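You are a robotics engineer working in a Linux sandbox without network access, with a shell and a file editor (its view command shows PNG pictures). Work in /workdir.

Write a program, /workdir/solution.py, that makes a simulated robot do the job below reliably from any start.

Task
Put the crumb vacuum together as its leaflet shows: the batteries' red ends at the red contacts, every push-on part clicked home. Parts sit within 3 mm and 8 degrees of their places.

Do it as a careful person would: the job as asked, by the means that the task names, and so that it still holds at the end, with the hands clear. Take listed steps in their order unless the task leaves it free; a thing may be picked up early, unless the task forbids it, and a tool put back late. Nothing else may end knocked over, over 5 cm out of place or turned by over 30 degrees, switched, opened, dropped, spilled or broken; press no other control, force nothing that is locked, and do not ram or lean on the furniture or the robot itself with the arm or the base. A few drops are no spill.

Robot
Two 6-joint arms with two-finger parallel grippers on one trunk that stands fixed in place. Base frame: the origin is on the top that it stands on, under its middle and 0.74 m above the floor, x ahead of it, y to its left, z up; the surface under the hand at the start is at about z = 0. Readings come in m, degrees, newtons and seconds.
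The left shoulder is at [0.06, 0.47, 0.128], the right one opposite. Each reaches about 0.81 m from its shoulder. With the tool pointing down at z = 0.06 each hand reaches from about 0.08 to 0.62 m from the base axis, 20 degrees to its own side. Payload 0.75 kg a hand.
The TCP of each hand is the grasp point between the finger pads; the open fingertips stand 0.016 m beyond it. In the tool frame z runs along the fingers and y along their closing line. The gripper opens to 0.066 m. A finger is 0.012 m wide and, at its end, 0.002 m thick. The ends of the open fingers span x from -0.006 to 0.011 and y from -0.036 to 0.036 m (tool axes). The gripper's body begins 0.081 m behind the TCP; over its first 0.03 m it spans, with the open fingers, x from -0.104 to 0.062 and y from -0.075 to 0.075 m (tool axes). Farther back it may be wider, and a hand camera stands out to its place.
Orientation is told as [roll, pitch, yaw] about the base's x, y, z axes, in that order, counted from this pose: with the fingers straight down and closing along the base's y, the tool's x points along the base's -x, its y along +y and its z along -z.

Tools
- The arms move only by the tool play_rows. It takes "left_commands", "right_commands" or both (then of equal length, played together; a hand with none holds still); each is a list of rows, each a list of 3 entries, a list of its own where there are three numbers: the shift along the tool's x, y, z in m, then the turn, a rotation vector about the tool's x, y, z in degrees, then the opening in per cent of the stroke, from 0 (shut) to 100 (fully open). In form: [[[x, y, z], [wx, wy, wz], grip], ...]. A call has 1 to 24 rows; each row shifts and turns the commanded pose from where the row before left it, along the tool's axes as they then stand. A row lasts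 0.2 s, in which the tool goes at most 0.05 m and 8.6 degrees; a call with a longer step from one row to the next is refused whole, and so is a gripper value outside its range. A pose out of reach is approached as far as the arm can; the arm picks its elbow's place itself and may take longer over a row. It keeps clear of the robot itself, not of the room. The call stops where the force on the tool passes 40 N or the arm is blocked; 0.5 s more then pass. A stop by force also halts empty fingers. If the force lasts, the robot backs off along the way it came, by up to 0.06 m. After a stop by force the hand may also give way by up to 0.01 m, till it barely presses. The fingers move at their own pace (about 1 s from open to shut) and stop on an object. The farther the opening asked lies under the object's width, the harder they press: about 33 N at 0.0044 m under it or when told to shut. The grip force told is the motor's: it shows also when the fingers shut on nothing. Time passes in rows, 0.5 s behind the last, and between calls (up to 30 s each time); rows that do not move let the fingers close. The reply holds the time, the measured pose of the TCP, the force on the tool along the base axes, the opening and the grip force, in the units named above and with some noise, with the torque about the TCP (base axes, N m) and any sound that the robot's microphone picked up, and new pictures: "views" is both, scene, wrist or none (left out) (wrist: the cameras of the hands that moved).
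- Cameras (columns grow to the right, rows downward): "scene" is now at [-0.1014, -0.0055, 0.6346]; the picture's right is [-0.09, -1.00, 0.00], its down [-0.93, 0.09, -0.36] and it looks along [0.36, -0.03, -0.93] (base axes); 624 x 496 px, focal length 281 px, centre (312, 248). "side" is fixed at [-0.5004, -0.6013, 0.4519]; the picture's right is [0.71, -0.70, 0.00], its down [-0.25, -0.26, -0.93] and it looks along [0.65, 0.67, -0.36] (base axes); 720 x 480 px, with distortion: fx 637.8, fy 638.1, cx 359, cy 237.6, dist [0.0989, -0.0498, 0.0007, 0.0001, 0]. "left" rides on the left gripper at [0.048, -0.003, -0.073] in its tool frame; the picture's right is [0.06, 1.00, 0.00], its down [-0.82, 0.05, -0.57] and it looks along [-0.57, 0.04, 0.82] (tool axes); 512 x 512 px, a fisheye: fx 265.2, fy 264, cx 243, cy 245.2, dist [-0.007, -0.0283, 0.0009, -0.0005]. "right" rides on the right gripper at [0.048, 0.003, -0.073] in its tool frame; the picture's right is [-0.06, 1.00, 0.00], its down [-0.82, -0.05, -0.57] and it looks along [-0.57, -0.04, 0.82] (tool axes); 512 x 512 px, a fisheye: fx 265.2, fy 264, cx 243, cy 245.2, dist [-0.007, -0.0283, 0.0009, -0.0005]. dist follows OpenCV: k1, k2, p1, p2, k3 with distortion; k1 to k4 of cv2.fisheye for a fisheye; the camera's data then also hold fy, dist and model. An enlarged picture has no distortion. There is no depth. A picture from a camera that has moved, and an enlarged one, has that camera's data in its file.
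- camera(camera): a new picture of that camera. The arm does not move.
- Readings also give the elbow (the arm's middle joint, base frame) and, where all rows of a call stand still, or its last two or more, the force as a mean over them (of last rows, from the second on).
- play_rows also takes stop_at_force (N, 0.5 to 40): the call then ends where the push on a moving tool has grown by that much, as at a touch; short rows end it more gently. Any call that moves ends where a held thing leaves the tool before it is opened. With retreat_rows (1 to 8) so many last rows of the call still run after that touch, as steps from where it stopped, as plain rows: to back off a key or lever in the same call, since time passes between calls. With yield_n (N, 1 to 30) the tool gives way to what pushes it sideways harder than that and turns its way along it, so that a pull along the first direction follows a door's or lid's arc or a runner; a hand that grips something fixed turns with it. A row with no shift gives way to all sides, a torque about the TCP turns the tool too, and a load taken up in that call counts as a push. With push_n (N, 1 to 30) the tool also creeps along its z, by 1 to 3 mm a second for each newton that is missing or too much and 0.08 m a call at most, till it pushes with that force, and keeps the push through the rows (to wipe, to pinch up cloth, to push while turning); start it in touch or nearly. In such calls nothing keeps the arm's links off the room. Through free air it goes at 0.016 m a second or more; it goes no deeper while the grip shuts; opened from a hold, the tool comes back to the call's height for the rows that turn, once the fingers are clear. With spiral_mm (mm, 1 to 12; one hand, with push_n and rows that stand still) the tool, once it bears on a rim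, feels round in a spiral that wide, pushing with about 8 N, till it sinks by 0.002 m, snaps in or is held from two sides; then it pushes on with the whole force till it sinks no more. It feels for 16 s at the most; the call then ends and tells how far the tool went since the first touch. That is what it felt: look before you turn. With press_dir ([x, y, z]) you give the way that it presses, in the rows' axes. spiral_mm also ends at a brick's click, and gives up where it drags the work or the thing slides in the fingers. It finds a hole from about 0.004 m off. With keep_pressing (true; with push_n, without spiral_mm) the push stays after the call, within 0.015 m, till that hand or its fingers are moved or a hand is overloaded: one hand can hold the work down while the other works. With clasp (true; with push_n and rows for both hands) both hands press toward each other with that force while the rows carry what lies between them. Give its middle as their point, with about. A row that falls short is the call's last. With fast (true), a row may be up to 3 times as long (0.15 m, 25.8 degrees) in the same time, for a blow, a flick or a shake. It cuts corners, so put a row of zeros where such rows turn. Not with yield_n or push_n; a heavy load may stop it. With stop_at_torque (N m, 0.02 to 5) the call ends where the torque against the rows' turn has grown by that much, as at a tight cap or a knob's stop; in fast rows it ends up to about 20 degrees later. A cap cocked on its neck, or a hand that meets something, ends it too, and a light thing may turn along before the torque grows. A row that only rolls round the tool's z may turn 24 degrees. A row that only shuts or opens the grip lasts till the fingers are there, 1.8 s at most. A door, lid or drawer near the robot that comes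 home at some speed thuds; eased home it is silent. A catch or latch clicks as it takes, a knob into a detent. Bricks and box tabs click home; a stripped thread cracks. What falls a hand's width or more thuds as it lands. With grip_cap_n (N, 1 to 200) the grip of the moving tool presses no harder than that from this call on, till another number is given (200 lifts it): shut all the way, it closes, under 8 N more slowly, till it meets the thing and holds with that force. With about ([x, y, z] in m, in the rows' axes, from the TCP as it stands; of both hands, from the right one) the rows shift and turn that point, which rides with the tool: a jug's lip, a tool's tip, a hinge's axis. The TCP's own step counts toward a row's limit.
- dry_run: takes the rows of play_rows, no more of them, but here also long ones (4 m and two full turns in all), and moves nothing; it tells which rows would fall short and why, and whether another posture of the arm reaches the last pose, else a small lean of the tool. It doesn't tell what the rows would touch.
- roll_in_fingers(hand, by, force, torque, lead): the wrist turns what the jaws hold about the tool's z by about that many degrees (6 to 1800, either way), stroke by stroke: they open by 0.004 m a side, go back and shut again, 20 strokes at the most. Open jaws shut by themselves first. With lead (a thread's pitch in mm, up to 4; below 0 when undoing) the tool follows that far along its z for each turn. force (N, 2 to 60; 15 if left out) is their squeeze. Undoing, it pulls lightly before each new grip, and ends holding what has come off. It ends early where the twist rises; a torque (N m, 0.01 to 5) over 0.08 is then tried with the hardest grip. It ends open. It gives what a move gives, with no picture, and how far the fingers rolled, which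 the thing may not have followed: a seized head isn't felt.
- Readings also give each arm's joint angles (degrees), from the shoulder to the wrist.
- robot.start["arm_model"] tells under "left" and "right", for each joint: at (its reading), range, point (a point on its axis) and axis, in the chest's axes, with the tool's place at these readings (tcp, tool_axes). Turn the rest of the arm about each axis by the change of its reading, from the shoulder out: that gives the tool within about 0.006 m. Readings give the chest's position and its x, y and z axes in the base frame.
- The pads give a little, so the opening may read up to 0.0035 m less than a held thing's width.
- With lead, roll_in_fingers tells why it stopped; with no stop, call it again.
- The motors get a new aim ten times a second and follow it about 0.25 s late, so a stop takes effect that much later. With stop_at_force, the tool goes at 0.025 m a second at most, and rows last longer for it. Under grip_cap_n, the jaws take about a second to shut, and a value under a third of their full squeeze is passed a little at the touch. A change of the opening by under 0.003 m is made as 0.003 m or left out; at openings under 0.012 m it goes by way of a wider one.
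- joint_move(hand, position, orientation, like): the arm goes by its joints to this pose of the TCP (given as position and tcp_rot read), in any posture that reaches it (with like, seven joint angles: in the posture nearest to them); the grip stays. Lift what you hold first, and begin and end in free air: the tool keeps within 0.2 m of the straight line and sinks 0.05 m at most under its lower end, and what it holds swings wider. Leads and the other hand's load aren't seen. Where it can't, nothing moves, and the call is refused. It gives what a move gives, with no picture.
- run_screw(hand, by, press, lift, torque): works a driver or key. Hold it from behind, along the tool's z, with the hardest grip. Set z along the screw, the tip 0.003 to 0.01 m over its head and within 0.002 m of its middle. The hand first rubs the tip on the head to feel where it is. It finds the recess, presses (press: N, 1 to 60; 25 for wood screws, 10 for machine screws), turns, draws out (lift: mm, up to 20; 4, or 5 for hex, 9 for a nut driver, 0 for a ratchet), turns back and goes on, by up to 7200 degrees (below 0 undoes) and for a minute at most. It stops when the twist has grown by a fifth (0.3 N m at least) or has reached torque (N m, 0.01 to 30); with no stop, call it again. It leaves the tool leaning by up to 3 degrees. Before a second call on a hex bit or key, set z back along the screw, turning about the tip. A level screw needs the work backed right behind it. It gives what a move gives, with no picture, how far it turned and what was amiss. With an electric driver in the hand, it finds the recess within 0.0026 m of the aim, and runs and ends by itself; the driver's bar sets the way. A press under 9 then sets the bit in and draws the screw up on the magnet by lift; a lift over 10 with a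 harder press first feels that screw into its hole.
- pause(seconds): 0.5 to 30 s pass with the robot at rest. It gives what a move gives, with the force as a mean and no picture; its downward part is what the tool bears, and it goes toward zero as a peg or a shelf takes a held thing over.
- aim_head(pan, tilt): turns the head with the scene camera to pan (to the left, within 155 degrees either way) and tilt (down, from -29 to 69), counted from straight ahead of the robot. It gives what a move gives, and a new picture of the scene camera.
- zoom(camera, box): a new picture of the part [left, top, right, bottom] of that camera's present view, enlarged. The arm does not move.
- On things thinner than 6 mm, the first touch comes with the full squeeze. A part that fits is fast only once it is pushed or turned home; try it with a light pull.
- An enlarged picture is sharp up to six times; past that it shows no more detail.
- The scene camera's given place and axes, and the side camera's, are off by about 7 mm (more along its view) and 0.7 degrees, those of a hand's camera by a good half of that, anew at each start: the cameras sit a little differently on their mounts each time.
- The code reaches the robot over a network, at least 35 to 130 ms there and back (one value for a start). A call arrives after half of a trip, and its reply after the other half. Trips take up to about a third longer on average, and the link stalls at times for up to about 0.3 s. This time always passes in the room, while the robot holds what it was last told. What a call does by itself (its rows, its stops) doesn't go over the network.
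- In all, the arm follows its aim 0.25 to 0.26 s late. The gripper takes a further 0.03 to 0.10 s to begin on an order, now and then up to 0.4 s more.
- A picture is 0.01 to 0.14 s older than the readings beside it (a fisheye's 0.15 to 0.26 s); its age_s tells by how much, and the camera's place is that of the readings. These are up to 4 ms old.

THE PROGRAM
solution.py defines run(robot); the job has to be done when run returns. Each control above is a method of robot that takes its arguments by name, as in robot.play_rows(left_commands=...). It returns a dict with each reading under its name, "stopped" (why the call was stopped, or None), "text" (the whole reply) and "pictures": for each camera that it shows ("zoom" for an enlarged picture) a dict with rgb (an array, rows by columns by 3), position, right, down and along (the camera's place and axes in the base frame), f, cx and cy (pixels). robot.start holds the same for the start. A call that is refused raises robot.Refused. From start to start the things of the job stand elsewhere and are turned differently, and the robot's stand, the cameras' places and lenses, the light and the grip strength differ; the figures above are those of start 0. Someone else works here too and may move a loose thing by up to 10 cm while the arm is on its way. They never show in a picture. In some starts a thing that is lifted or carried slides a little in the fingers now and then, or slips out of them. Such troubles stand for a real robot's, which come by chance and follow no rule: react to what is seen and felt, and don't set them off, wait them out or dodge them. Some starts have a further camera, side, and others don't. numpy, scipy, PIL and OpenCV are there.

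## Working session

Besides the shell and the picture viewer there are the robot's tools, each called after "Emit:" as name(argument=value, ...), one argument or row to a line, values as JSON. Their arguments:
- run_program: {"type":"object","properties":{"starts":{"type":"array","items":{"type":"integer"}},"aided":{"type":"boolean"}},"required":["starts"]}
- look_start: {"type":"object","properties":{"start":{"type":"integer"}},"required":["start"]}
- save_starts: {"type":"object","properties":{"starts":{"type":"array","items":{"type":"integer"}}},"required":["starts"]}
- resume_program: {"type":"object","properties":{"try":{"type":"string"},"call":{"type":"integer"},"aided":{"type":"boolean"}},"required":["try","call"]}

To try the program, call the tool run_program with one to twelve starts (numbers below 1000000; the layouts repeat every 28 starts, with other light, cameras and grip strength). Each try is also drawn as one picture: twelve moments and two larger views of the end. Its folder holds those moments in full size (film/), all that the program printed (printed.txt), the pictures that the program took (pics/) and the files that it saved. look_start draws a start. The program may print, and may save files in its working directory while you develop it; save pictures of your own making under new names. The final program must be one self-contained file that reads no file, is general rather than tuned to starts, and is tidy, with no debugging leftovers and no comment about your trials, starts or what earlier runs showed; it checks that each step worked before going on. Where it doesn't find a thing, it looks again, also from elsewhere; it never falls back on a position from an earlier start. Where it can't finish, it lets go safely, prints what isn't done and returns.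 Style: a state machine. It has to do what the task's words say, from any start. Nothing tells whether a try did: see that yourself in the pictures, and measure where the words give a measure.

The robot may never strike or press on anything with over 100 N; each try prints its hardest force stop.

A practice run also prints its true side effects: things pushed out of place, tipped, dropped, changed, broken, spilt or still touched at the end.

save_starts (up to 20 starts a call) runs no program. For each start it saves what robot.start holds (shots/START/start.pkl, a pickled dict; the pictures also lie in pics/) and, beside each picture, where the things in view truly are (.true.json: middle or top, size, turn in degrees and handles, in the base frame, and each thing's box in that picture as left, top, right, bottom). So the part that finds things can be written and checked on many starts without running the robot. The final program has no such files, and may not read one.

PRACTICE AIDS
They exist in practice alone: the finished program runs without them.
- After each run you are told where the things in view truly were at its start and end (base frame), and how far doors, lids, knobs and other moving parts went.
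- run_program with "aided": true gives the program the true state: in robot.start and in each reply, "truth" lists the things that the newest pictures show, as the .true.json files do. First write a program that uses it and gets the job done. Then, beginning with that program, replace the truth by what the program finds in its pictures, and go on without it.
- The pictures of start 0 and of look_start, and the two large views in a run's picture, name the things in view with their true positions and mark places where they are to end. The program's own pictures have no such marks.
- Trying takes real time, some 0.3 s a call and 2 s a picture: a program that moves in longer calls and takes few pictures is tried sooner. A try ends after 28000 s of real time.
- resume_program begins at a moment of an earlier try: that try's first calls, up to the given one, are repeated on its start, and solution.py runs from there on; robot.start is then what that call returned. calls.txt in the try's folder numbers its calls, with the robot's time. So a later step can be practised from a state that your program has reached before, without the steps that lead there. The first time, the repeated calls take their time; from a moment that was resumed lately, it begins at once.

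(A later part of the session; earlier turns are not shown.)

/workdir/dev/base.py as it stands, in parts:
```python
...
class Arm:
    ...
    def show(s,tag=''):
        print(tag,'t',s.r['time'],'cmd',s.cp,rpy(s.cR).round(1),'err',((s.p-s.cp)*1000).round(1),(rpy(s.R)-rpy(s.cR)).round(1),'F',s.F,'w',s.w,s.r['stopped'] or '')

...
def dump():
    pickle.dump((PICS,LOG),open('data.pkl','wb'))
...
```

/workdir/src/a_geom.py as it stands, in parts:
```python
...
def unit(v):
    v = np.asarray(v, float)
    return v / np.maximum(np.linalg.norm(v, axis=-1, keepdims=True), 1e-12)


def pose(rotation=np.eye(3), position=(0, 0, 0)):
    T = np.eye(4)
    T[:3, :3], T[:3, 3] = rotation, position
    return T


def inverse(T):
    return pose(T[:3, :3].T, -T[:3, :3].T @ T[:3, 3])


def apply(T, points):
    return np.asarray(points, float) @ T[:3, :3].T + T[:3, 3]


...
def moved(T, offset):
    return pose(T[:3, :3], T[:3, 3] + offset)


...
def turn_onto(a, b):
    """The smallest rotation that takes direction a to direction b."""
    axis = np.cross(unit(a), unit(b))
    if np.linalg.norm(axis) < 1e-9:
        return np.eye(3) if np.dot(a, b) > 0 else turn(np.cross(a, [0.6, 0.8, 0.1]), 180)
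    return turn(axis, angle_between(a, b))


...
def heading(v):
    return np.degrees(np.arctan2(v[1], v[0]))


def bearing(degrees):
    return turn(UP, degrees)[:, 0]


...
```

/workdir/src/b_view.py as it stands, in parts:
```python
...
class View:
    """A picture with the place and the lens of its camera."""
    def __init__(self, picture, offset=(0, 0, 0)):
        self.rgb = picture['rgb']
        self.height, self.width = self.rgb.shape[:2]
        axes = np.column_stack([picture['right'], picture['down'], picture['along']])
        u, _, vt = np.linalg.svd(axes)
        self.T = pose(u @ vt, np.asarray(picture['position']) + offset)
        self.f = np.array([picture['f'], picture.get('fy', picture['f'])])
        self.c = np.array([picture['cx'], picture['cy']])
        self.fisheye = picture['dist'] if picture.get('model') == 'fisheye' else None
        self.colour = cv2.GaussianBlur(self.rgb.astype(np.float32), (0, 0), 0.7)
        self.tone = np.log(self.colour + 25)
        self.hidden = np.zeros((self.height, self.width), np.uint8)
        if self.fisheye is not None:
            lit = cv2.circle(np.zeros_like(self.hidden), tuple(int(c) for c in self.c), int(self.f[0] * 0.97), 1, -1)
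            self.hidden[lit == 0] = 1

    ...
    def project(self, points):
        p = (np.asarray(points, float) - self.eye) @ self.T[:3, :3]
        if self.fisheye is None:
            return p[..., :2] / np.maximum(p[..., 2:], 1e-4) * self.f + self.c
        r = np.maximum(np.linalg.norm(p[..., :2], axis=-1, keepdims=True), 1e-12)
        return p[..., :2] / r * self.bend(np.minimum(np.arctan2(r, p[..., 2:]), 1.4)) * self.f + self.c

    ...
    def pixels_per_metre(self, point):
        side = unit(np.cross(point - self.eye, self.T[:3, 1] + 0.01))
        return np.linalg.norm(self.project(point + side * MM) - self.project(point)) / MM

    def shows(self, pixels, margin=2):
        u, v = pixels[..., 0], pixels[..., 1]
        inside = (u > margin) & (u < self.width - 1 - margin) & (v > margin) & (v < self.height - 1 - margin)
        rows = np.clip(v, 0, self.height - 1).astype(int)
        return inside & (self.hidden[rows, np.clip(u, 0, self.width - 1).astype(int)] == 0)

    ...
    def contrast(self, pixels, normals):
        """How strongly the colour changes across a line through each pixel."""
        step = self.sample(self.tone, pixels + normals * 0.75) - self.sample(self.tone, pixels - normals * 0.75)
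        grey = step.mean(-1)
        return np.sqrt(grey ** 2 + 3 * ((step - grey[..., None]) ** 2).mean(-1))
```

View /workdir/runs/007_start0/film.png

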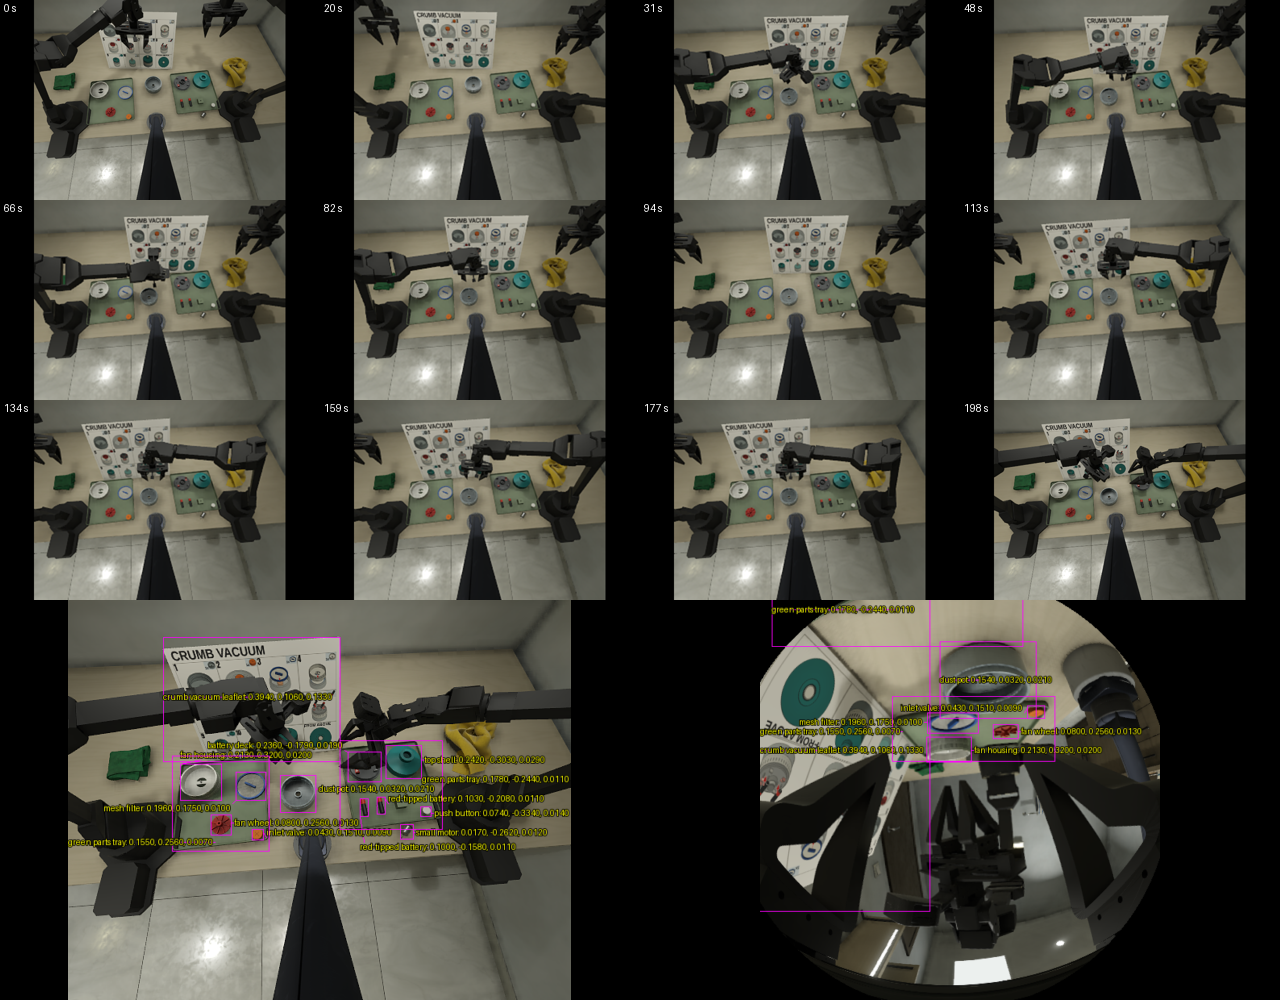

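```bash
cd /workdir; cat > moved.py <<'E'
import sys,pickle,numpy as np
for run in sys.argv[1:]:
    P,_=pickle.load(open(run+'/data.pkl','rb')); last={}
    for i,p in enumerate(P):
        t=p.get('truth',[]); t=t['things'] if isinstance(t,dict) else t
        for x in t:
            n=x['name']
            if 'tray' in n or 'tipped' in n: continue
            if n in last and np.linalg.norm(np.array(x['centre'])-last[n])>0.0025: print(run,i,p['tag'],p.get('side'),p.get('reading',{}).get('time'),n,last[n],x['centre'],x.get('yaw'))
            last[n]=np.array(x['centre'])
E
python3 moved.py runs/007*
```

```text
runs/007_start0 10 kin yaw 0 left 23.8 dust pot [0.231 0.002 0.021] [0.154, 0.032, 0.021] 79.0
runs/007_start0 10 kin yaw 0 left 23.8 crumb vacuum leaflet [0.464 0.071 0.133] [0.419, -0.086, 0.133] -92.0
runs/007_start0 56 kin yaw 0 right 114.4 crumb vacuum leaflet [ 0.419 -0.086  0.133] [0.394, 0.106, 0.133] -88.0
runs/007_start1 56 kin yaw 0 right 107.3 crumb vacuum leaflet [0.483 0.022 0.133] [0.453, 0.109, 0.133] -107.0
runs/007_start2 10 kin yaw 0 left 23.9 dust pot [ 0.173 -0.008  0.021] [0.271, -0.013, 0.021] -67.0
runs/007_start2 56 kin yaw 0 right 112.3 crumb vacuum leaflet [0.488 0.017 0.133] [0.476, 0.058, 0.133] -102.0
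```

```bash
cd /workdir; cat > src/c_model.py <<'E'
# ---------------------------------------------------------------- edge models

class Shape:
    """A turned body with some blocks on it, given in millimetres.

    outline: (radius, height) corners of the section; rings: the circular edges that show;
    sides: (radius, from, to) of the cylinders whose flanks show; blocks: (middle, half size);
    lines: (from, to) of further straight edges.
    """

    def __init__(self, outline, rings, sides=(), blocks=(), lines=()):
        corners = np.array(outline, float).reshape(-1, 2) * MM
        self.faces = np.stack([corners, np.roll(corners, -1, 0)], 1)
        self.rings = np.array(rings, float).reshape(-1, 2) * MM
        self.sides = np.array(sides, float).reshape(-1, 3) * MM
        self.blocks = np.array(blocks, float).reshape(-1, 2, 3) * MM
        self.lines = np.array(lines, float).reshape(-1, 2, 3) * MM
        self.radius, self.height = corners.max(0) if len(corners) else (0, 0)

    def edges(self, eye, spacing):
        """Points on the edges and the edges' directions there, for a camera at eye."""
        points, tangents, lines = [], [], list(self.lines)
        for r, z in self.rings:
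            a = np.linspace(0, 2 * np.pi, max(12, int(2 * np.pi * r / spacing)), endpoint=False)
            points.append(np.column_stack([r * np.cos(a), r * np.sin(a), z + 0 * a]))
            tangents.append(np.column_stack([-np.sin(a), np.cos(a), 0 * a]))
        for r, low, high in self.sides:
            if np.hypot(*eye[:2]) > 1.5 * r:
                for sign in (-1, 1):
                    out = bearing(heading(eye) + sign * np.degrees(np.arccos(r / np.hypot(*eye[:2])))) * r
                    lines.append((out + low * UP, out + high * UP))
        for a, b in lines:
            n = max(2, int(np.linalg.norm(b - a) / spacing))
            points.append(a + (np.arange(n)[:, None] + 0.5) / n * (b - a))
            tangents.append(np.tile(unit(b - a), (n, 1)))
        return np.concatenate(points), np.concatenate(tangents)

    def covers(self, points, eye, gap=1.0 * MM):
        """Which of the points this body hides from a camera at eye."""
        d = unit(eye - points)
        hit = np.zeros(len(points), bool)
        with np.errstate(all='ignore'):
            if len(self.faces):
                (r0, z0), (r1, z1) = self.faces[:, 0].T[..., None], self.faces[:, 1].T[..., None]
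                pp, pd, dd = (points[:, :2] ** 2).sum(1), (points[:, :2] * d[:, :2]).sum(1), (d[:, :2] ** 2).sum(1)
                t = (z0 - points[:, 2]) / d[:, 2]
                r = np.sqrt(pp + 2 * t * pd + t * t * dd)
                hit |= ((z0 == z1) & (t > gap) & ((r - r0) * (r - r1) < 0)).any(0)
                slope = (r1 - r0) / (z1 - z0)
                base, rate = r0 + slope * (points[:, 2] - z0), slope * d[:, 2]
                a, b, c = dd - rate ** 2, pd - base * rate, pp - base ** 2
                for sign in (-1, 1):
                    t = (-b + sign * np.sqrt(b * b - a * c)) / a
                    z = points[:, 2] + t * d[:, 2]
                    hit |= ((t > gap) & ((z - z0) * (z - z1) < 0)).any(0)
            for middle, half in self.blocks:
                ends = np.sort([(middle - half - points) / d, (middle + half - points) / d], 0)
                hit |= ends[1].min(1) > np.maximum(ends[0].max(1), 0) + gap / 2
        return hit


def visible_edges(view, bodies, T, covers=(), spacing=4.0):
    """Edge points (in the frame T) of the bodies [(shape, pose in T)] that the view can show."""
    eye = apply(inverse(T), view.eye)
    step = spacing / view.pixels_per_metre(apply(T, bodies[0][1][:3, 3]))
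    points, tangents = [], []
    for shape, place in bodies:
        p, t = shape.edges(apply(inverse(place), eye), step)
        points.append(apply(place, p))
        tangents.append(t @ place[:3, :3].T)
    points, tangents = np.concatenate(points), np.concatenate(tangents)
    seen = view.shows(view.project(apply(T, points)))
    for shape, place in list(bodies) + [(s, inverse(T) @ p) for s, p in covers]:
        back = inverse(place)
        seen[seen] = ~shape.covers(apply(back, points[seen]), apply(back, eye))
    return points[seen], tangents[seen]


def drawn(view, T, points, tangents):
    """Where edge points fall in the picture, and the edges' normals there."""
    pixels = view.project(apply(T, points))
    along = unit(view.project(apply(T, points + tangents * 0.1 * MM)) - pixels)
    return pixels, along[..., ::-1] * [1, -1]


def nearest_edges(view, pixels, normals, reach):
    """For each pixel, the way along its normal to the likeliest edge, and that edge's strength."""
    steps = np.arange(-np.ceil(reach) - 1, np.ceil(reach) + 1.1, 0.5)
    line = pixels[:, None] + steps[:, None] * normals[:, None]
    along = normals[:, None, ::-1] * [1.3, -1.3]
    c = sum(view.contrast(line + k * along, normals[:, None]) for k in (-1, 0, 1)) / 3
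    left, mid, right = c[:, :-2], c[:, 1:-1], c[:, 2:]
    strength = np.tanh(np.maximum(mid - view.grain, 0) / 0.06)
    score = (mid >= left) * (mid > right) * strength * np.exp(-0.5 * (steps[1:-1] / (0.6 * reach)) ** 2)
    rows, k = np.arange(len(pixels)), score.argmax(1)
    a, b, c = left[rows, k], mid[rows, k], right[rows, k]
    way = steps[1:-1][k] + 0.25 * np.clip((a - c) / np.minimum(a - 2 * b + c, -1e-9), -1, 1)
    return way, strength[rows, k] * (score[rows, k] > 0)


class Fit:
    """A pose found by fitting, with the share of the model's edges that the picture bears out."""

    def __init__(self, T, support, count):
        self.T, self.support, self.count = T, support, count


def fit(view, bodies, start, slack, covers=(), reaches=(6, 4, 3, 2, 2), prior=None):
    """Moves the bodies from the pose start till their edges lie on the picture's.

    slack: how far the pose may lie from prior (or start): (x, y, z) in mm along the base
    axes, then tilt and spin in degrees, across and about the body's own axis.
    """
    T, prior = start.copy(), start if prior is None else prior
    sigma = np.concatenate([np.array(slack[:3]) * MM, np.radians([slack[3], slack[3], slack[4]])]) + 1e-7
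    support, points = 0.0, ()
    for reach in reaches:
        points, tangents = visible_edges(view, bodies, T, covers)
        if len(points) < 12:
            return Fit(T, 0.0, 0)
        pixels, normals = drawn(view, T, points, tangents)
        way, strength = nearest_edges(view, pixels, normals, reach)
        goal = pixels + way[:, None] * normals
        world = apply(T, points)
        slope = np.stack([((view.project(world + e * 1e-5) - pixels) * normals).sum(1) for e in np.eye(3)], 1) / 1e-5
        J = np.hstack([slope, np.cross(points, slope @ T[:3, :3])])
        for _ in range(4):
            miss = ((goal - view.project(apply(T, points))) * normals).sum(1)
            weight = strength / (1 + (miss / (0.3 * reach)) ** 2) ** 2 / 4
            off = np.concatenate([prior[:3, 3] - T[:3, 3], Rotation.from_matrix(T[:3, :3].T @ prior[:3, :3]).as_rotvec()])
            Jw = J.T * weight
            step = np.linalg.solve(Jw @ J + np.diag(sigma ** -2), Jw @ miss + off / sigma ** 2)
            T = pose(T[:3, :3] @ Rotation.from_rotvec(step[3:]).as_matrix(), T[:3, 3] + step[:3])
        support = float(np.mean(strength * np.exp(-0.5 * (miss / 0.7) ** 2)))
    return Fit(T, support, len(points))


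def sweep(view, bodies, start, offsets, covers=(), keep=3, blur=1.0):
    """The few poses, among start moved by each offset, whose edges match the picture best."""
    points, tangents = visible_edges(view, bodies, start, covers)
    if len(points) < 12:
        return []
    chosen = np.linspace(0, len(points) - 1, min(len(points), 160)).astype(int)
    points, tangents = points[chosen], tangents[chosen]
    normals = drawn(view, start, points, tangents)[1]
    pixels = view.project(apply(start, points) + offsets[:, None])
    across, along = view.contrast(pixels, normals * blur), view.contrast(pixels, normals[:, ::-1] * [blur, -blur])
    score = (np.tanh((across - along) / 0.1) * view.shows(pixels)).mean(1)
    apart, found = 3 * blur / view.pixels_per_metre(start[:3, 3]), []
    for _ in range(keep):
        best = offsets[score.argmax()]
        found.append(moved(start, best))
        score[np.linalg.norm(offsets - best, axis=1) < apart] = -1
    return found


def disc(radius, step, axes=np.eye(3)):
    """Offsets that fill a disc in the plane of the first two axes."""
    g = np.arange(-int(radius / step), int(radius / step) + 1) * step
    x, y = np.meshgrid(g, g)
    inside = np.hypot(x, y) <= radius
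    return np.column_stack([x[inside], y[inside]]) @ axes[:, :2].T


def search(view, bodies, start, radius, slack, covers=(), keep=3):
    """Finds the bodies within radius of start, across the line of sight, and fits them."""
    sight = start[:3, 3] - view.eye
    scale = view.pixels_per_metre(start[:3, 3])
    step = max(1.5 / scale, radius / 22)
    offsets = disc(radius, step, np.eye(3) if slack[2] < slack[0] else turn_onto(UP, sight))
    starts = sweep(view, bodies, start, offsets, covers, keep, step * scale / 1.2)
    fits = [fit(view, bodies, T, slack, covers, prior=start) for T in starts]
    return max(fits, key=lambda f: f.support, default=Fit(start, 0.0, 0))


E
python3 - <<'E'
s=open('/workdir/src/b_view.py').read()
s=s.replace("""        self.hidden = np.zeros(""","""        self.grain = 1.5 * float(np.median(np.abs(np.diff(self.tone[::4].mean(2), axis=1))))
        self.hidden = np.zeros(""")
open('/workdir/src/b_view.py','w').write(s)
E
cat > dev/lib.py <<'E'
import sys,pickle,glob,time,re,os
for _f in sorted(glob.glob('/workdir/src/[a-e]_*.py')): exec(compile(open(_f).read(),_f,'exec'))
np.set_printoptions(precision=4,suppress=True,linewidth=170)
def tr(p):
    t=p['truth']; return t['things'] if isinstance(t,dict) else t
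def truth(p,n): return [x for x in tr(p) if x['name']==n][-1]
def load(run): return pickle.load(open('/workdir/runs/'+run+'/data.pkl','rb'))[0]
def overlay(v,items,size=500,text='',crop=True,pad=12,gamma=0.75):
    pts=[]
    for it in items:
        P,t=visible_edges(v,it[0],it[1],it[2] if len(it)>2 else ()); pts.append(v.project(apply(it[1],P)) if len(P) else np.zeros((0,2)))
    A=np.concatenate(pts)
    if crop and len(A):
        lo=A.min(0)-pad; hi=A.max(0)+pad; c=(lo+hi)/2; h=(hi-lo).max()/2
    else: c=np.array([v.width,v.height])/2; h=max(v.width,v.height)/2
    s=size/(2*h); M=np.array([[s,0,size/2-s*c[0]],[0,s,size/2-s*c[1]]])
    im=cv2.warpAffine(v.rgb[...,::-1].copy(),M,(size,size),flags=cv2.INTER_CUBIC); im=(255*(im/255.)**gamma).astype(np.uint8)
    for k,p in enumerate(pts):
        for q in p@M[:,:2].T+M[:,2]: cv2.circle(im,(int(q[0]*8),int(q[1]*8)),5,[(0,255,255),(255,0,255),(0,255,0),(255,255,0)][k%4],-1,cv2.LINE_AA,3)
    for k,l in enumerate(text.split('\n')): cv2.putText(im,l,(3,12+13*k),0,0.42,(0,0,0),3); cv2.putText(im,l,(3,12+13*k),0,0.42,(255,255,255),1)
    return im
def sheet(ims,cols,out='/workdir/v/a.png'):
    H=max(i.shape[0] for i in ims);W=max(i.shape[1] for i in ims)
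    M=np.zeros((H*((len(ims)+cols-1)//cols),W*cols,3),np.uint8)
    for k,i in enumerate(ims): M[k//cols*H:k//cols*H+i.shape[0],k%cols*W:k%cols*W+i.shape[1]]=i
    cv2.imwrite(out,M)
E
cat > src/d_parts.py <<'E'
POT = Shape([(8,0),(52,0),(52,33),(51,34),(49.3,34),(49.3,41),(48.5,42),(46.5,42),(45.2,41),(45.2,30),(41,30),(41,28),(46,25),(46,3),(11,3),(11,18),(8,18)],
    rings=[(52,33),(48.5,42),(45.2,41),(41,30),(11,18),(8,18)], sides=[(52,2,32)])
HOUSING = Shape([(50,0),(53,0),(53,32),(50,32),(50,11),(15,11),(15,9),(50,9)],rings=[(53,32),(50,32),(53,0),(15,11)],sides=[(53,1,31)],blocks=[((0,0,10),(5,15,1))])
DECK = Shape([(2.7,0),(49,0),(49,5),(53,5),(53,8),(49.3,8),(49.3,13),(14.6,13),(14.6,29),(12.3,29),(12.3,15),(2.7,15)],rings=[(53,8),(49.3,13),(14.6,29),(12.3,29),(2.7,15),(14.6,13)])
SHELL = Shape([(50,0),(53,0),(53,22),(21,38),(21,50),(13,50),(12,49),(12,38),(0,38),(0,34),(20,34),(50,20)],rings=[(53,22),(53,0),(21,38),(21,50),(13,50),(12,49)],sides=[(53,1,21),(21,39,49)])
FILTER = Shape([(0,0),(44.5,0),(44.5,8),(39,8),(39,3),(0,3)],rings=[(44.5,8),(39,8),(44.5,0)])
FAN = Shape([(0,0),(28,0),(28,2),(7,2),(7,17),(2.7,17),(2.7,3),(0,3)],rings=[(28,2),(7,17),(2.7,16)])
VALVE = Shape([(0,0),(15,0),(15,9),(14,10),(0,10)],rings=[(15,9),(15,0),(14,10)],sides=[(15,1,8)])
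BUTTON = Shape([(0,0),(11.5,0),(11.5,18.5),(10,20),(0,20)],rings=[(11.5,18.5),(10,20),(11.5,0)],sides=[(11.5,1,18)])
E
cat > dev/t1.py <<'E'
exec(open('/workdir/dev/lib.py').read())
N={'dust pot':POT,'fan housing':HOUSING,'battery deck':DECK,'top shell':SHELL,'mesh filter':FILTER,'fan wheel':FAN,'inlet valve':VALVE,'push button':BUTTON}
ims=[];out=[]
for run in ('006_start0','006_start13'):
  for i,p in enumerate(load(run)):
    kind,_,n=p['tag'].partition(' ')
    if n in N and kind in('zoom','side','scene'):
        try: t=truth(p,n)
        except: continue
        c=np.array(t['centre']); c[2]=t['foot_top_z'][0]; v=View(p); B=[(N[n],np.eye(4))]
        if kind=='zoom': v.hidden[cv2.dilate((v.colour.max(2)<24).astype(np.uint8),np.ones((9,9)))>0]=1 if n not in('dust pot','battery deck') else 0
        t0=time.time()
        best=None
        for dz in ((-.012,-.006,0,.006,.012) if kind=='zoom' else (0,)):
            T0=pose(position=c+unit(c-v.eye)*dz)
            f=search(v,B,T0,0.02,(10,10,10,3 if kind=='zoom' else .7,0))
            if best is None or f.support>best.support: best=f
        f=fit(v,B,best.T,(10,10,10,5,0))
        print(run,i,p['tag'],'%.2f'%f.support,f.count,((f.T[:3,3]-c)*1000).round(1),np.degrees(f.T[:2,2]).round(1),'%.1fs'%(time.time()-t0))
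        out.append((run,i,n,f.T))
        if run=='006_start13' and kind=='zoom': ims.append(overlay(v,[(B,f.T)],400,'%d %.2f'%(i,f.support)))
pickle.dump(out,open('/workdir/dev/poses.pkl','wb'))
sheet(ims,5)
E
python3 dev/t1.py | grep zoom
```

```text
006_start0 22 zoom dust pot 0.41 825 [-14.6  -1.2   5.6] [1.4 1.8] 1.9s
006_start0 24 zoom dust pot 0.47 817 [-10.2  -5.4  10.4] [0.7 2.8] 2.0s
006_start0 26 zoom dust pot 0.32 759 [-11.1   5.3  -2.8] [2.  0.2] 2.2s
006_start0 28 zoom mesh filter 0.54 426 [-14.   -1.7   3.1] [3.  1.7] 1.6s
006_start0 30 zoom mesh filter 0.53 462 [ -5.1  -9.1 -14.2] [2.2 3.8] 1.5s
006_start0 32 zoom mesh filter 0.52 533 [-14.9   6.7  -3.1] [3.5 0.5] 1.7s
006_start0 34 zoom fan housing 0.42 509 [-10.8  -3.5  -5.2] [0.6 1. ] 2.0s
006_start0 36 zoom fan housing 0.62 448 [ -8.5 -12.6   4.7] [1.5 4.4] 1.9s
006_start0 38 zoom fan housing 0.34 649 [-12.5   8.2 -12.1] [ 0.9 -0. ] 1.8s
006_start0 40 zoom fan wheel 0.64 295 [-19.3  -1.4   3.4] [4.  1.3] 1.2s
006_start0 42 zoom fan wheel 0.83 297 [-16.1  -6.8   7.1] [2.9 1.7] 1.1s
006_start0 44 zoom inlet valve 0.71 418 [-16.1   0.8   2.9] [4.  0.7] 1.5s
006_start0 46 zoom inlet valve 0.80 435 [-13.5  -3.2   5.8] [3.3 1.1] 1.5s
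006_start0 48 zoom battery deck 0.61 538 [-1.1  9.8 -3.2] [-1.3  0.3] 1.5s
006_start0 50 zoom battery deck 0.58 581 [-0.2  8.  -4.8] [ 1.2 -0.2] 1.6s
006_start0 52 zoom battery deck 0.55 514 [-3.9 12.8 -4.1] [-1.2 -0. ] 1.6s
006_start0 54 zoom top shell 0.82 387 [-0.9  9.  -0.6] [-1.4  0.1] 1.5s
006_start0 56 zoom top shell 0.91 417 [-0.1  6.4 -2.5] [-1.4 -0. ] 1.5s
006_start0 58 zoom top shell 0.89 411 [-4.5 12.8 -0.7] [-1.   0.2] 1.6s
006_start0 60 zoom push button 0.74 392 [ 3.1 11.  -4.1] [-1. -1.] 1.5s
006_start0 62 zoom push button 0.78 447 [ 6.   9.  -2.7] [-2.2 -0.3] 1.4s
006_start13 22 zoom dust pot 0.53 766 [ 1.1 -7.7 -3. ] [-1.6 -0.2] 1.8s
006_start13 24 zoom dust pot 0.55 762 [ 1.1 -6.6 -4.6] [-2.1  0.7] 2.0s
006_start13 26 zoom dust pot 0.47 737 [-0.3 -9.6 -1.5] [ 0.3 -0.6] 2.0s
006_start13 28 zoom mesh filter 0.53 519 [ 0.9 -8.1 -1.7] [-1.1 -0. ] 1.9s
006_start13 30 zoom mesh filter 0.57 480 [ 0.9 -6.  -3.1] [-1.2  0.5] 1.8s
006_start13 32 zoom mesh filter 0.54 554 [  0.1 -10.8  -0.8] [-0.9 -0.4] 1.9s
006_start13 34 zoom fan housing 0.45 582 [ 4.8 -7.5 -4.1] [-0.9 -0.3] 2.1s
006_start13 36 zoom fan housing 0.52 499 [-0.2 -4.6  6.2] [-1.2  0.1] 1.9s
006_start13 38 zoom fan housing 0.66 631 [  2.5 -11.2  -0.4] [-0.9 -0.3] 2.1s
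006_start13 40 zoom fan wheel 0.65 283 [ 4.9 -5.2 -2.4] [-1.1  0.7] 1.4s
006_start13 42 zoom fan wheel 0.84 286 [ 6.  -4.3 -2.8] [-2.2  0. ] 1.5s
006_start13 44 zoom inlet valve 0.77 471 [ 5.1 -4.1 -5.7] [-1.3  0.1] 1.6s
006_start13 46 zoom inlet valve 0.88 454 [ 5.2 -4.4 -6.8] [-2.3  0.1] 1.8s
006_start13 48 zoom battery deck 0.54 522 [ 3.1 -7.6 -1. ] [-0.1  0.6] 1.9s
006_start13 50 zoom battery deck 0.55 572 [ 4.3 -7.3 -5.1] [-0.1  1.7] 1.9s
006_start13 52 zoom battery deck 0.55 493 [ 5.5 -9.4 -0. ] [-0.7 -0.5] 1.6s
006_start13 54 zoom top shell 0.84 489 [-1.8 -7.3  5.5] [0.  0.4] 1.6s
006_start13 56 zoom top shell 0.90 460 [ 0.2 -6.5  6.5] [0.3 1.4] 1.5s
006_start13 58 zoom top shell 0.92 484 [-1.7 -9.3  4.6] [-0.6 -0.4] 1.6s
006_start13 60 zoom push button 0.75 399 [-2.1 -4.5  5.7] [-0.3  1.1] 1.7s
006_start13 62 zoom push button 0.74 465 [-3.1 -5.4  5.9] [1.3 1.3] 1.5s
```

View /workdir/v/a.png

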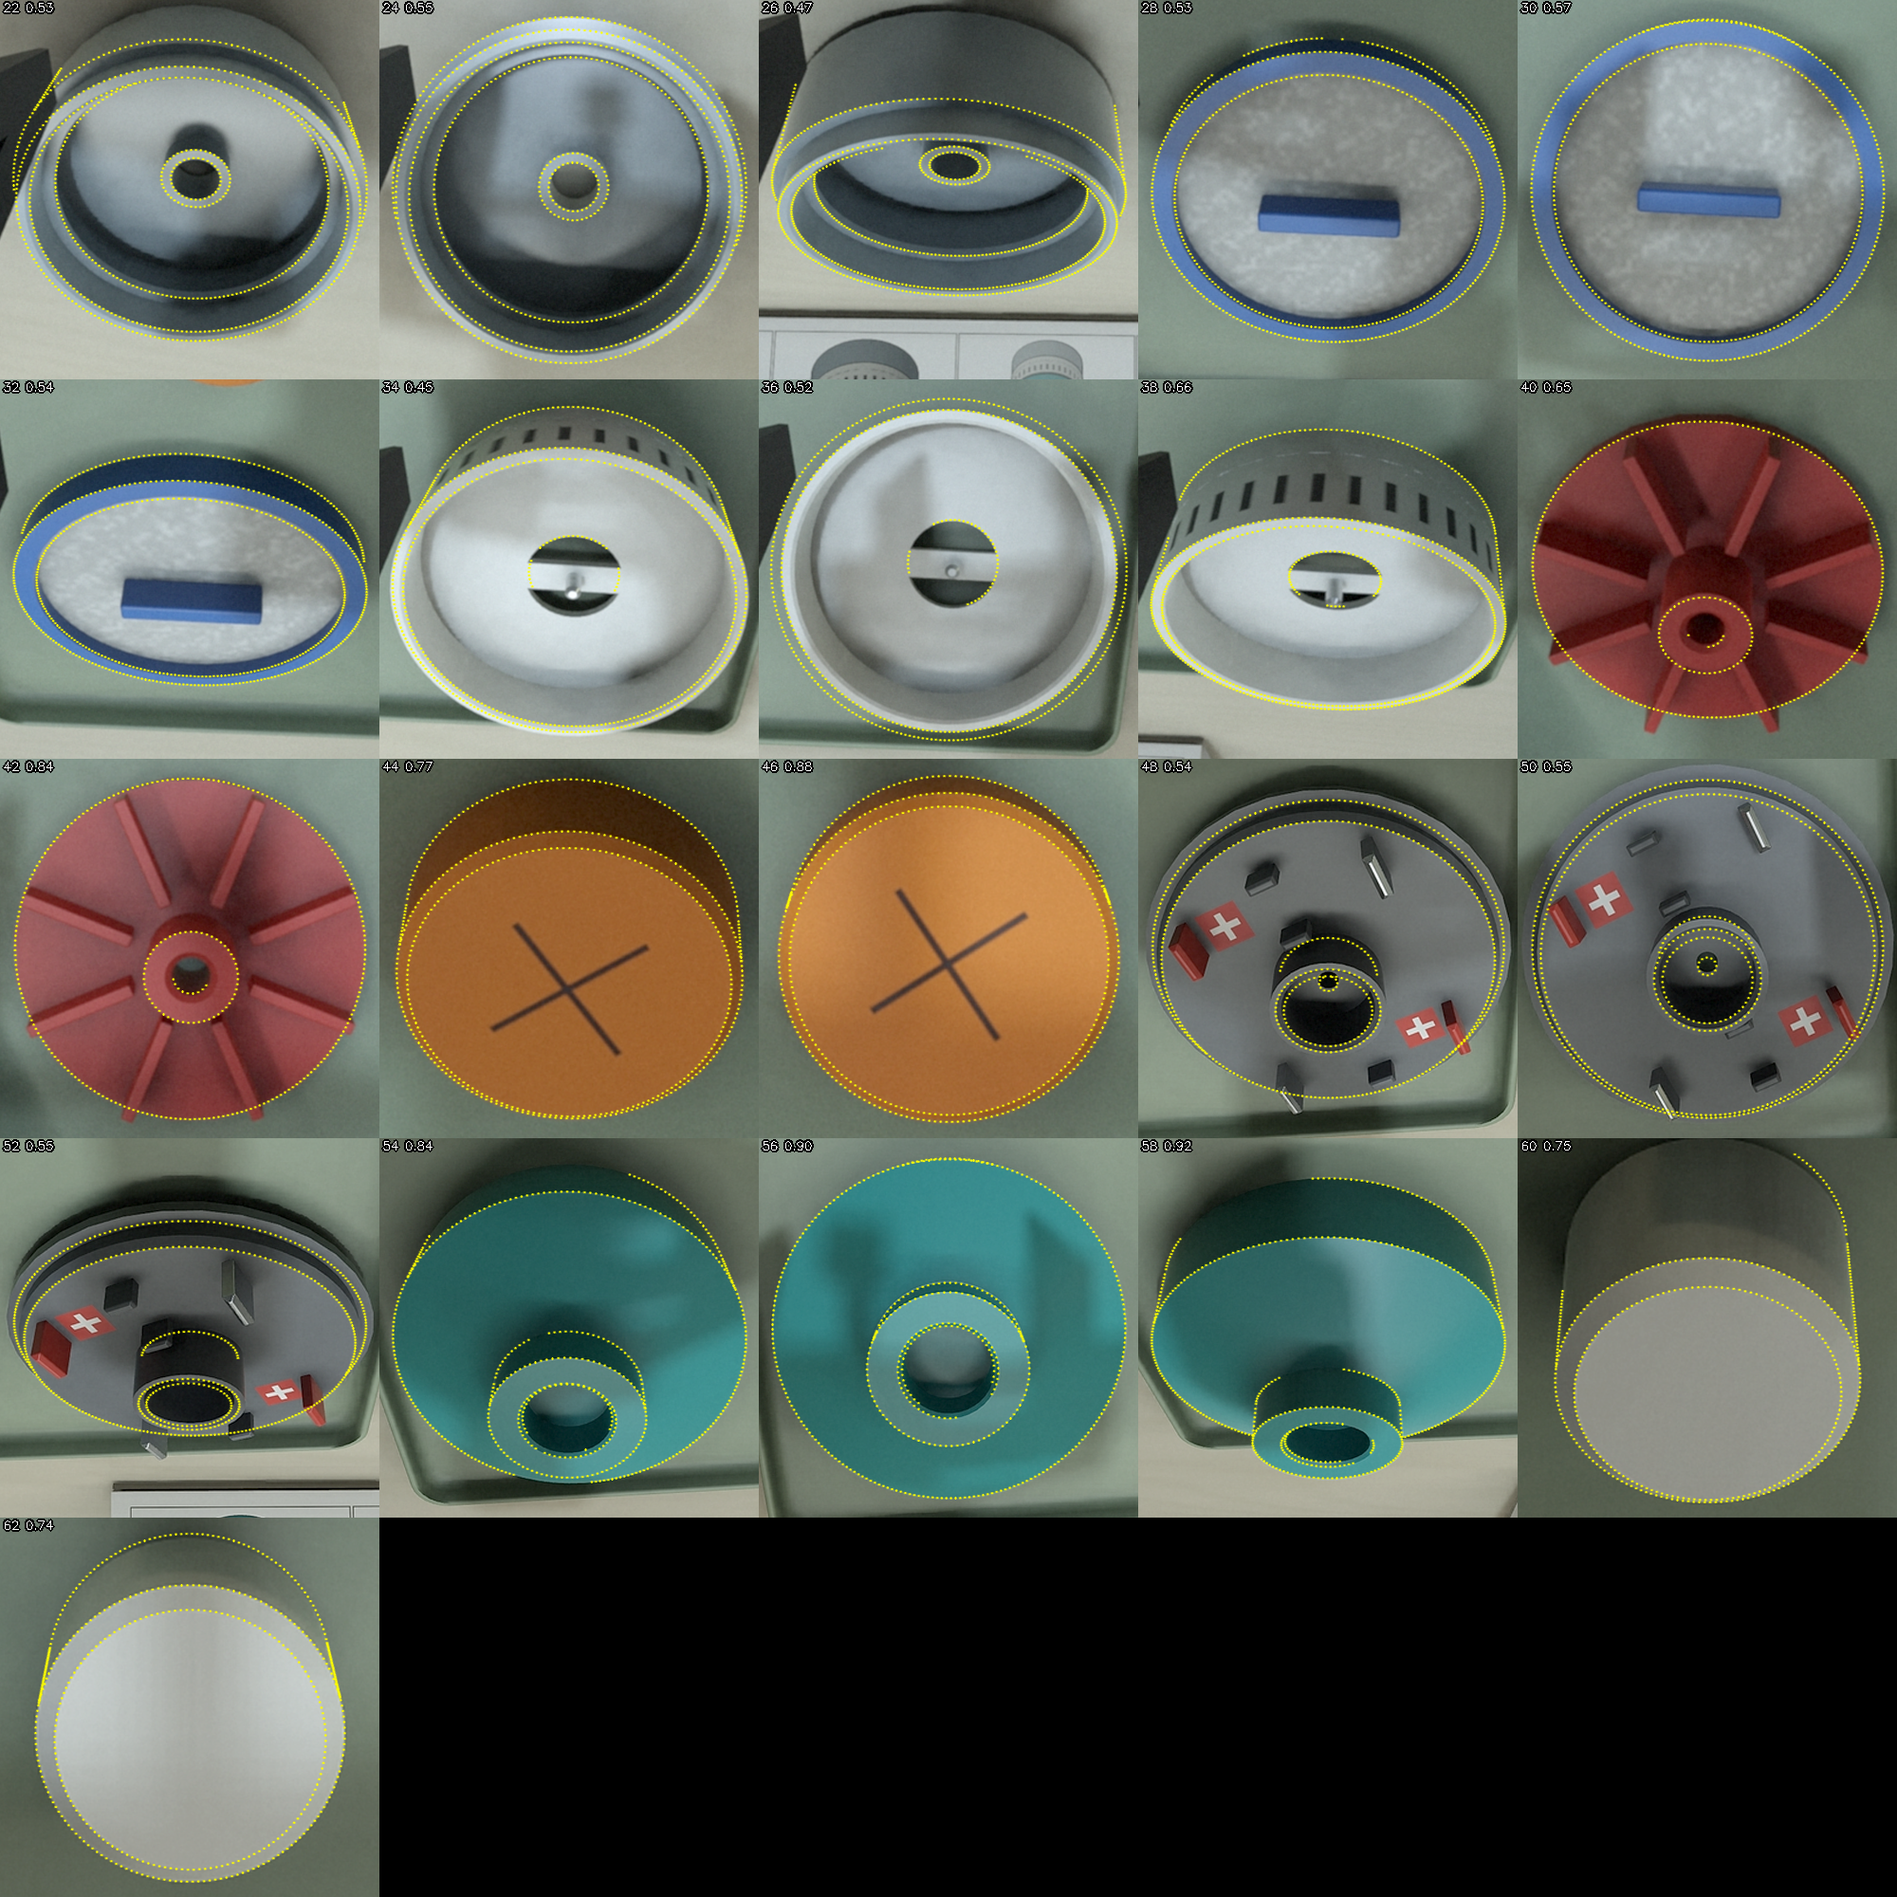

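```bash
cd /workdir; cat > dev/t2.py <<'E'
exec(open('/workdir/dev/lib.py').read())
from scipy.ndimage import maximum_filter
N={'dust pot':POT,'fan housing':HOUSING,'battery deck':DECK,'top shell':SHELL,'mesh filter':FILTER,'fan wheel':FAN,'inlet valve':VALVE,'push button':BUTTON}
D={r:load(r) for r in ('006_start0','006_start13')}
poses=pickle.load(open('/workdir/dev/poses.pkl','rb'))
def hough(name,sel,rmax,zmax,res=0.1):
    rr,zz=np.meshgrid(np.arange(0.5,rmax,res)*MM,np.arange(zmax,-2,-res)*MM); S=0
    for run,i,n,T in poses:
        if n!=name or (run,i) not in sel: continue
        v=View(D[run][i]); acc=0
        for a in np.linspace(0,2*np.pi,90,endpoint=False):
            P=np.stack([rr*np.cos(a),rr*np.sin(a),zz],-1); t=np.array([-np.sin(a),np.cos(a),0])
            u,nn=drawn(v,T,P,t); acc=acc+np.tanh(np.maximum(v.contrast(u,nn)-v.grain,0)/0.15)
        S=S+acc/90/len(sel)
    from scipy.ndimage import gaussian_filter
    S=S-gaussian_filter(S,12)
    pk=np.argwhere((S==maximum_filter(S,7))&(S>0.045)&(rr>0.002))
    print(name,sorted([(round(float(rr[a,b]*1e3),1),round(float(zz[a,b]*1e3),1),round(float(S[a,b]),2)) for a,b in pk],key=lambda x:-x[2])[:22])
    M=cv2.applyColorMap((np.clip(S/S.max()*1.2+0.1,0,1)*255).astype(np.uint8),cv2.COLORMAP_INFERNO); k=1/res
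    for r in range(10,rmax,10): cv2.putText(M,str(r),(int((r-.5)*k),M.shape[0]-3),0,0.35,(0,255,0)); M[::4,int((r-.5)*k)]=(0,255,0)
    for z in range(0,zmax,10): cv2.putText(M,str(z),(0,int((zmax-z)*k)),0,0.35,(0,255,0)); M[int((zmax-z)*k),::4]=(0,255,0)
    return M
a,b='006_start0','006_start13'
sheet([hough('dust pot',[(b,22),(b,24),(b,26)],58,45),hough('fan housing',[(b,38),(a,36)],58,45),hough('battery deck',[(b,48),(b,50),(b,52),(a,48),(a,52)],58,45),hough('mesh filter',[(b,28),(b,30),(b,32)],58,20),hough('fan wheel',[(b,40),(b,42),(a,40),(a,42)],32,20,0.06),hough('push button',[(b,60),(b,62),(a,60),(a,62)],15,22,0.05)],3)
E
python3 dev/t2.py
```

```text
dust pot [(7.8, 17.9, 0.46), (41.5, 26.4, 0.3), (45.0, 41.2, 0.29), (11.0, 18.2, 0.29), (48.7, 42.4, 0.2), (41.5, 29.5, 0.2), (40.9, 30.1, 0.17), (45.2, 29.6, 0.16), (6.5, 9.1, 0.16), (46.2, 42.0, 0.15), (46.4, 41.4, 0.15), (47.2, 39.0, 0.15), (44.2, 30.6, 0.15), (51.8, 35.1, 0.14), (11.2, 15.5, 0.13), (3.1, 11.6, 0.12), (3.8, 11.0, 0.12), (51.5, 3.5, 0.12), (2.8, 24.0, 0.11), (2.7, 3.0, 0.11), (45.7, 27.7, 0.1), (2.2, 9.1, 0.1)]
fan housing [(52.9, 32.0, 0.47), (16.0, 11.9, 0.38), (49.1, 30.9, 0.28), (2.6, 19.8, 0.2), (49.1, 12.3, 0.18), (15.5, 9.3, 0.18), (15.6, 8.7, 0.17), (51.1, 29.8, 0.15), (2.7, 20.5, 0.15), (2.1, 8.9, 0.14), (54.5, 28.4, 0.13), (54.9, 27.9, 0.13), (49.0, 34.1, 0.11), (53.4, 23.2, 0.11), (2.1, 21.5, 0.11), (6.1, 3.5, 0.11), (2.6, 0.5, 0.11), (5.2, 42.7, 0.1), (53.1, 26.6, 0.1), (12.2, 23.5, 0.1), (16.8, 20.0, 0.1), (13.8, 17.8, 0.1)]
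battery deck [(12.9, 27.9, 0.34), (49.3, 13.1, 0.3), (14.5, 28.8, 0.26), (13.9, 29.9, 0.25), (51.2, 11.3, 0.23), (2.8, 13.8, 0.21), (53.0, 8.7, 0.2), (3.0, 12.2, 0.17), (47.3, 14.8, 0.16), (3.4, 13.0, 0.16), (14.8, 26.0, 0.15), (55.4, 6.5, 0.15), (15.0, 27.4, 0.13), (17.0, 25.4, 0.12), (3.3, 9.0, 0.11), (3.2, 8.5, 0.11), (2.2, 6.3, 0.11), (3.5, 9.9, 0.1), (15.6, 30.2, 0.09), (16.5, 22.9, 0.09), (15.9, 15.1, 0.09), (2.7, 7.1, 0.09)]
mesh filter [(44.5, 8.0, 0.5), (39.7, 8.0, 0.47), (39.7, 3.2, 0.27), (3.2, 12.2, 0.2), (44.6, 0.7, 0.13), (43.8, -0.9, 0.12), (17.9, 10.9, 0.1), (3.3, 3.7, 0.09), (42.0, 1.4, 0.09), (35.2, 13.3, 0.08), (17.7, 13.0, 0.08), (18.2, 7.2, 0.08), (45.8, 4.4, 0.08), (35.3, 17.7, 0.07), (38.1, 11.8, 0.07), (37.1, 5.4, 0.07), (48.8, -1.9, 0.07), (6.9, 17.9, 0.06), (17.2, 16.8, 0.06), (45.0, 5.2, 0.06), (9.0, 4.5, 0.06), (46.8, 3.2, 0.06)]
fan wheel [(7.0, 16.2, 0.42), (2.8, 15.3, 0.38), (28.0, 2.0, 0.38), (3.9, 16.3, 0.3), (6.9, 1.8, 0.19), (2.3, 13.6, 0.15), (7.2, 4.3, 0.14), (2.8, 17.5, 0.13), (7.2, 3.6, 0.13), (3.5, 19.0, 0.09), (2.2, 18.7, 0.09), (5.8, 10.5, 0.09), (4.9, 12.4, 0.08), (3.4, -0.3, 0.08), (6.3, 20.0, 0.07), (10.2, 9.0, 0.07), (9.7, 7.9, 0.07), (9.9, 6.8, 0.07), (2.3, 3.1, 0.07), (2.5, 2.5, 0.07), (3.2, -0.8, 0.07), (6.3, 12.8, 0.06)]
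push button [(11.5, 18.5, 0.68), (10.0, 20.0, 0.32), (11.6, 1.6, 0.19), (11.6, 0.6, 0.09), (10.7, 21.2, 0.06), (11.1, 16.0, 0.06), (11.1, 15.8, 0.06), (10.7, 17.0, 0.05), (11.6, 14.1, 0.05)]
```

View /workdir/v/a.png

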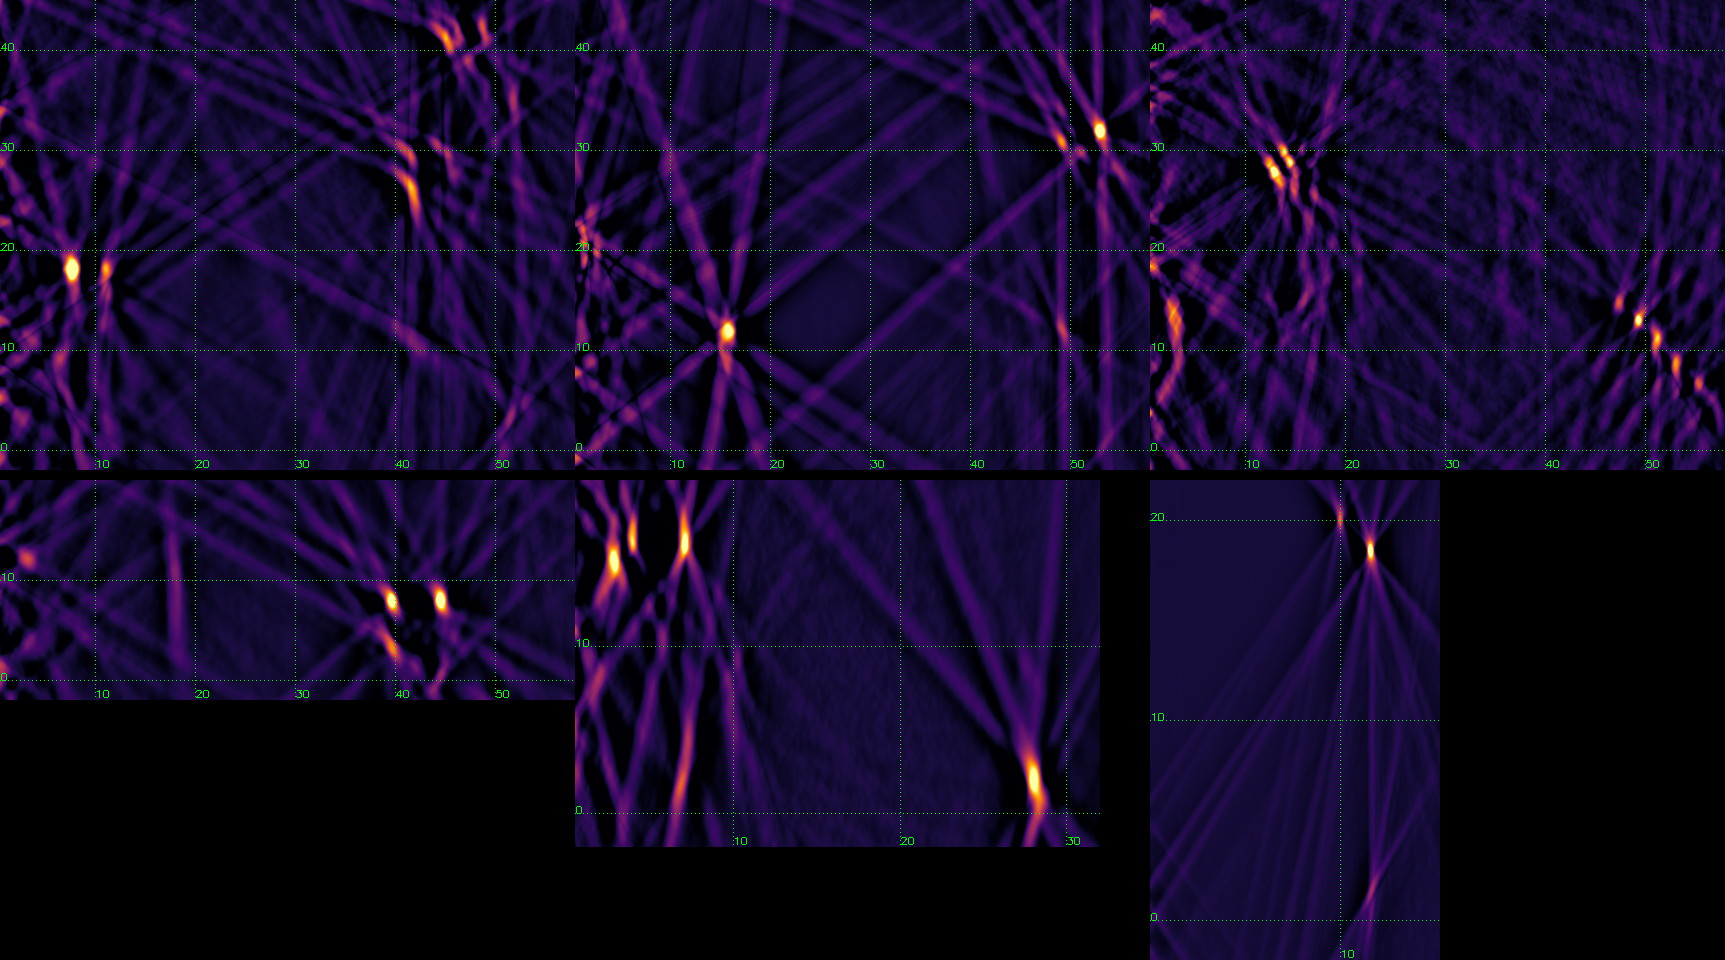

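```bash
cd /workdir; python3 - <<'E'
exec(open('/workdir/dev/lib.py').read())
D=load('006_start13')
g=lambda i,b:cv2.resize((255*(D[i]['rgb'][b[1]:b[3],b[0]:b[2],::-1]/255.)**0.6).astype(np.uint8),None,fx=2,fy=2,interpolation=cv2.INTER_CUBIC)
print([ (i,p['tag']) for i,p in enumerate(D[:21])])
sheet([g(12,(120,110,600,400)),g(2,(120,90,600,380))],1)
E
```

```text
[(0, 'scene'), (1, 'scene dust pot'), (2, 'side dust pot'), (3, 'scene mesh filter'), (4, 'side mesh filter'), (5, 'scene fan housing'), (6, 'side fan housing'), (7, 'scene fan wheel'), (8, 'side fan wheel'), (9, 'scene inlet valve'), (10, 'side inlet valve'), (11, 'scene battery deck'), (12, 'side battery deck'), (13, 'scene top shell'), (14, 'side top shell'), (15, 'scene push button'), (16, 'side push button'), (17, 'scene small motor'), (18, 'side small motor'), (19, 'scene red-tipped battery'), (20, 'side red-tipped battery')]
```

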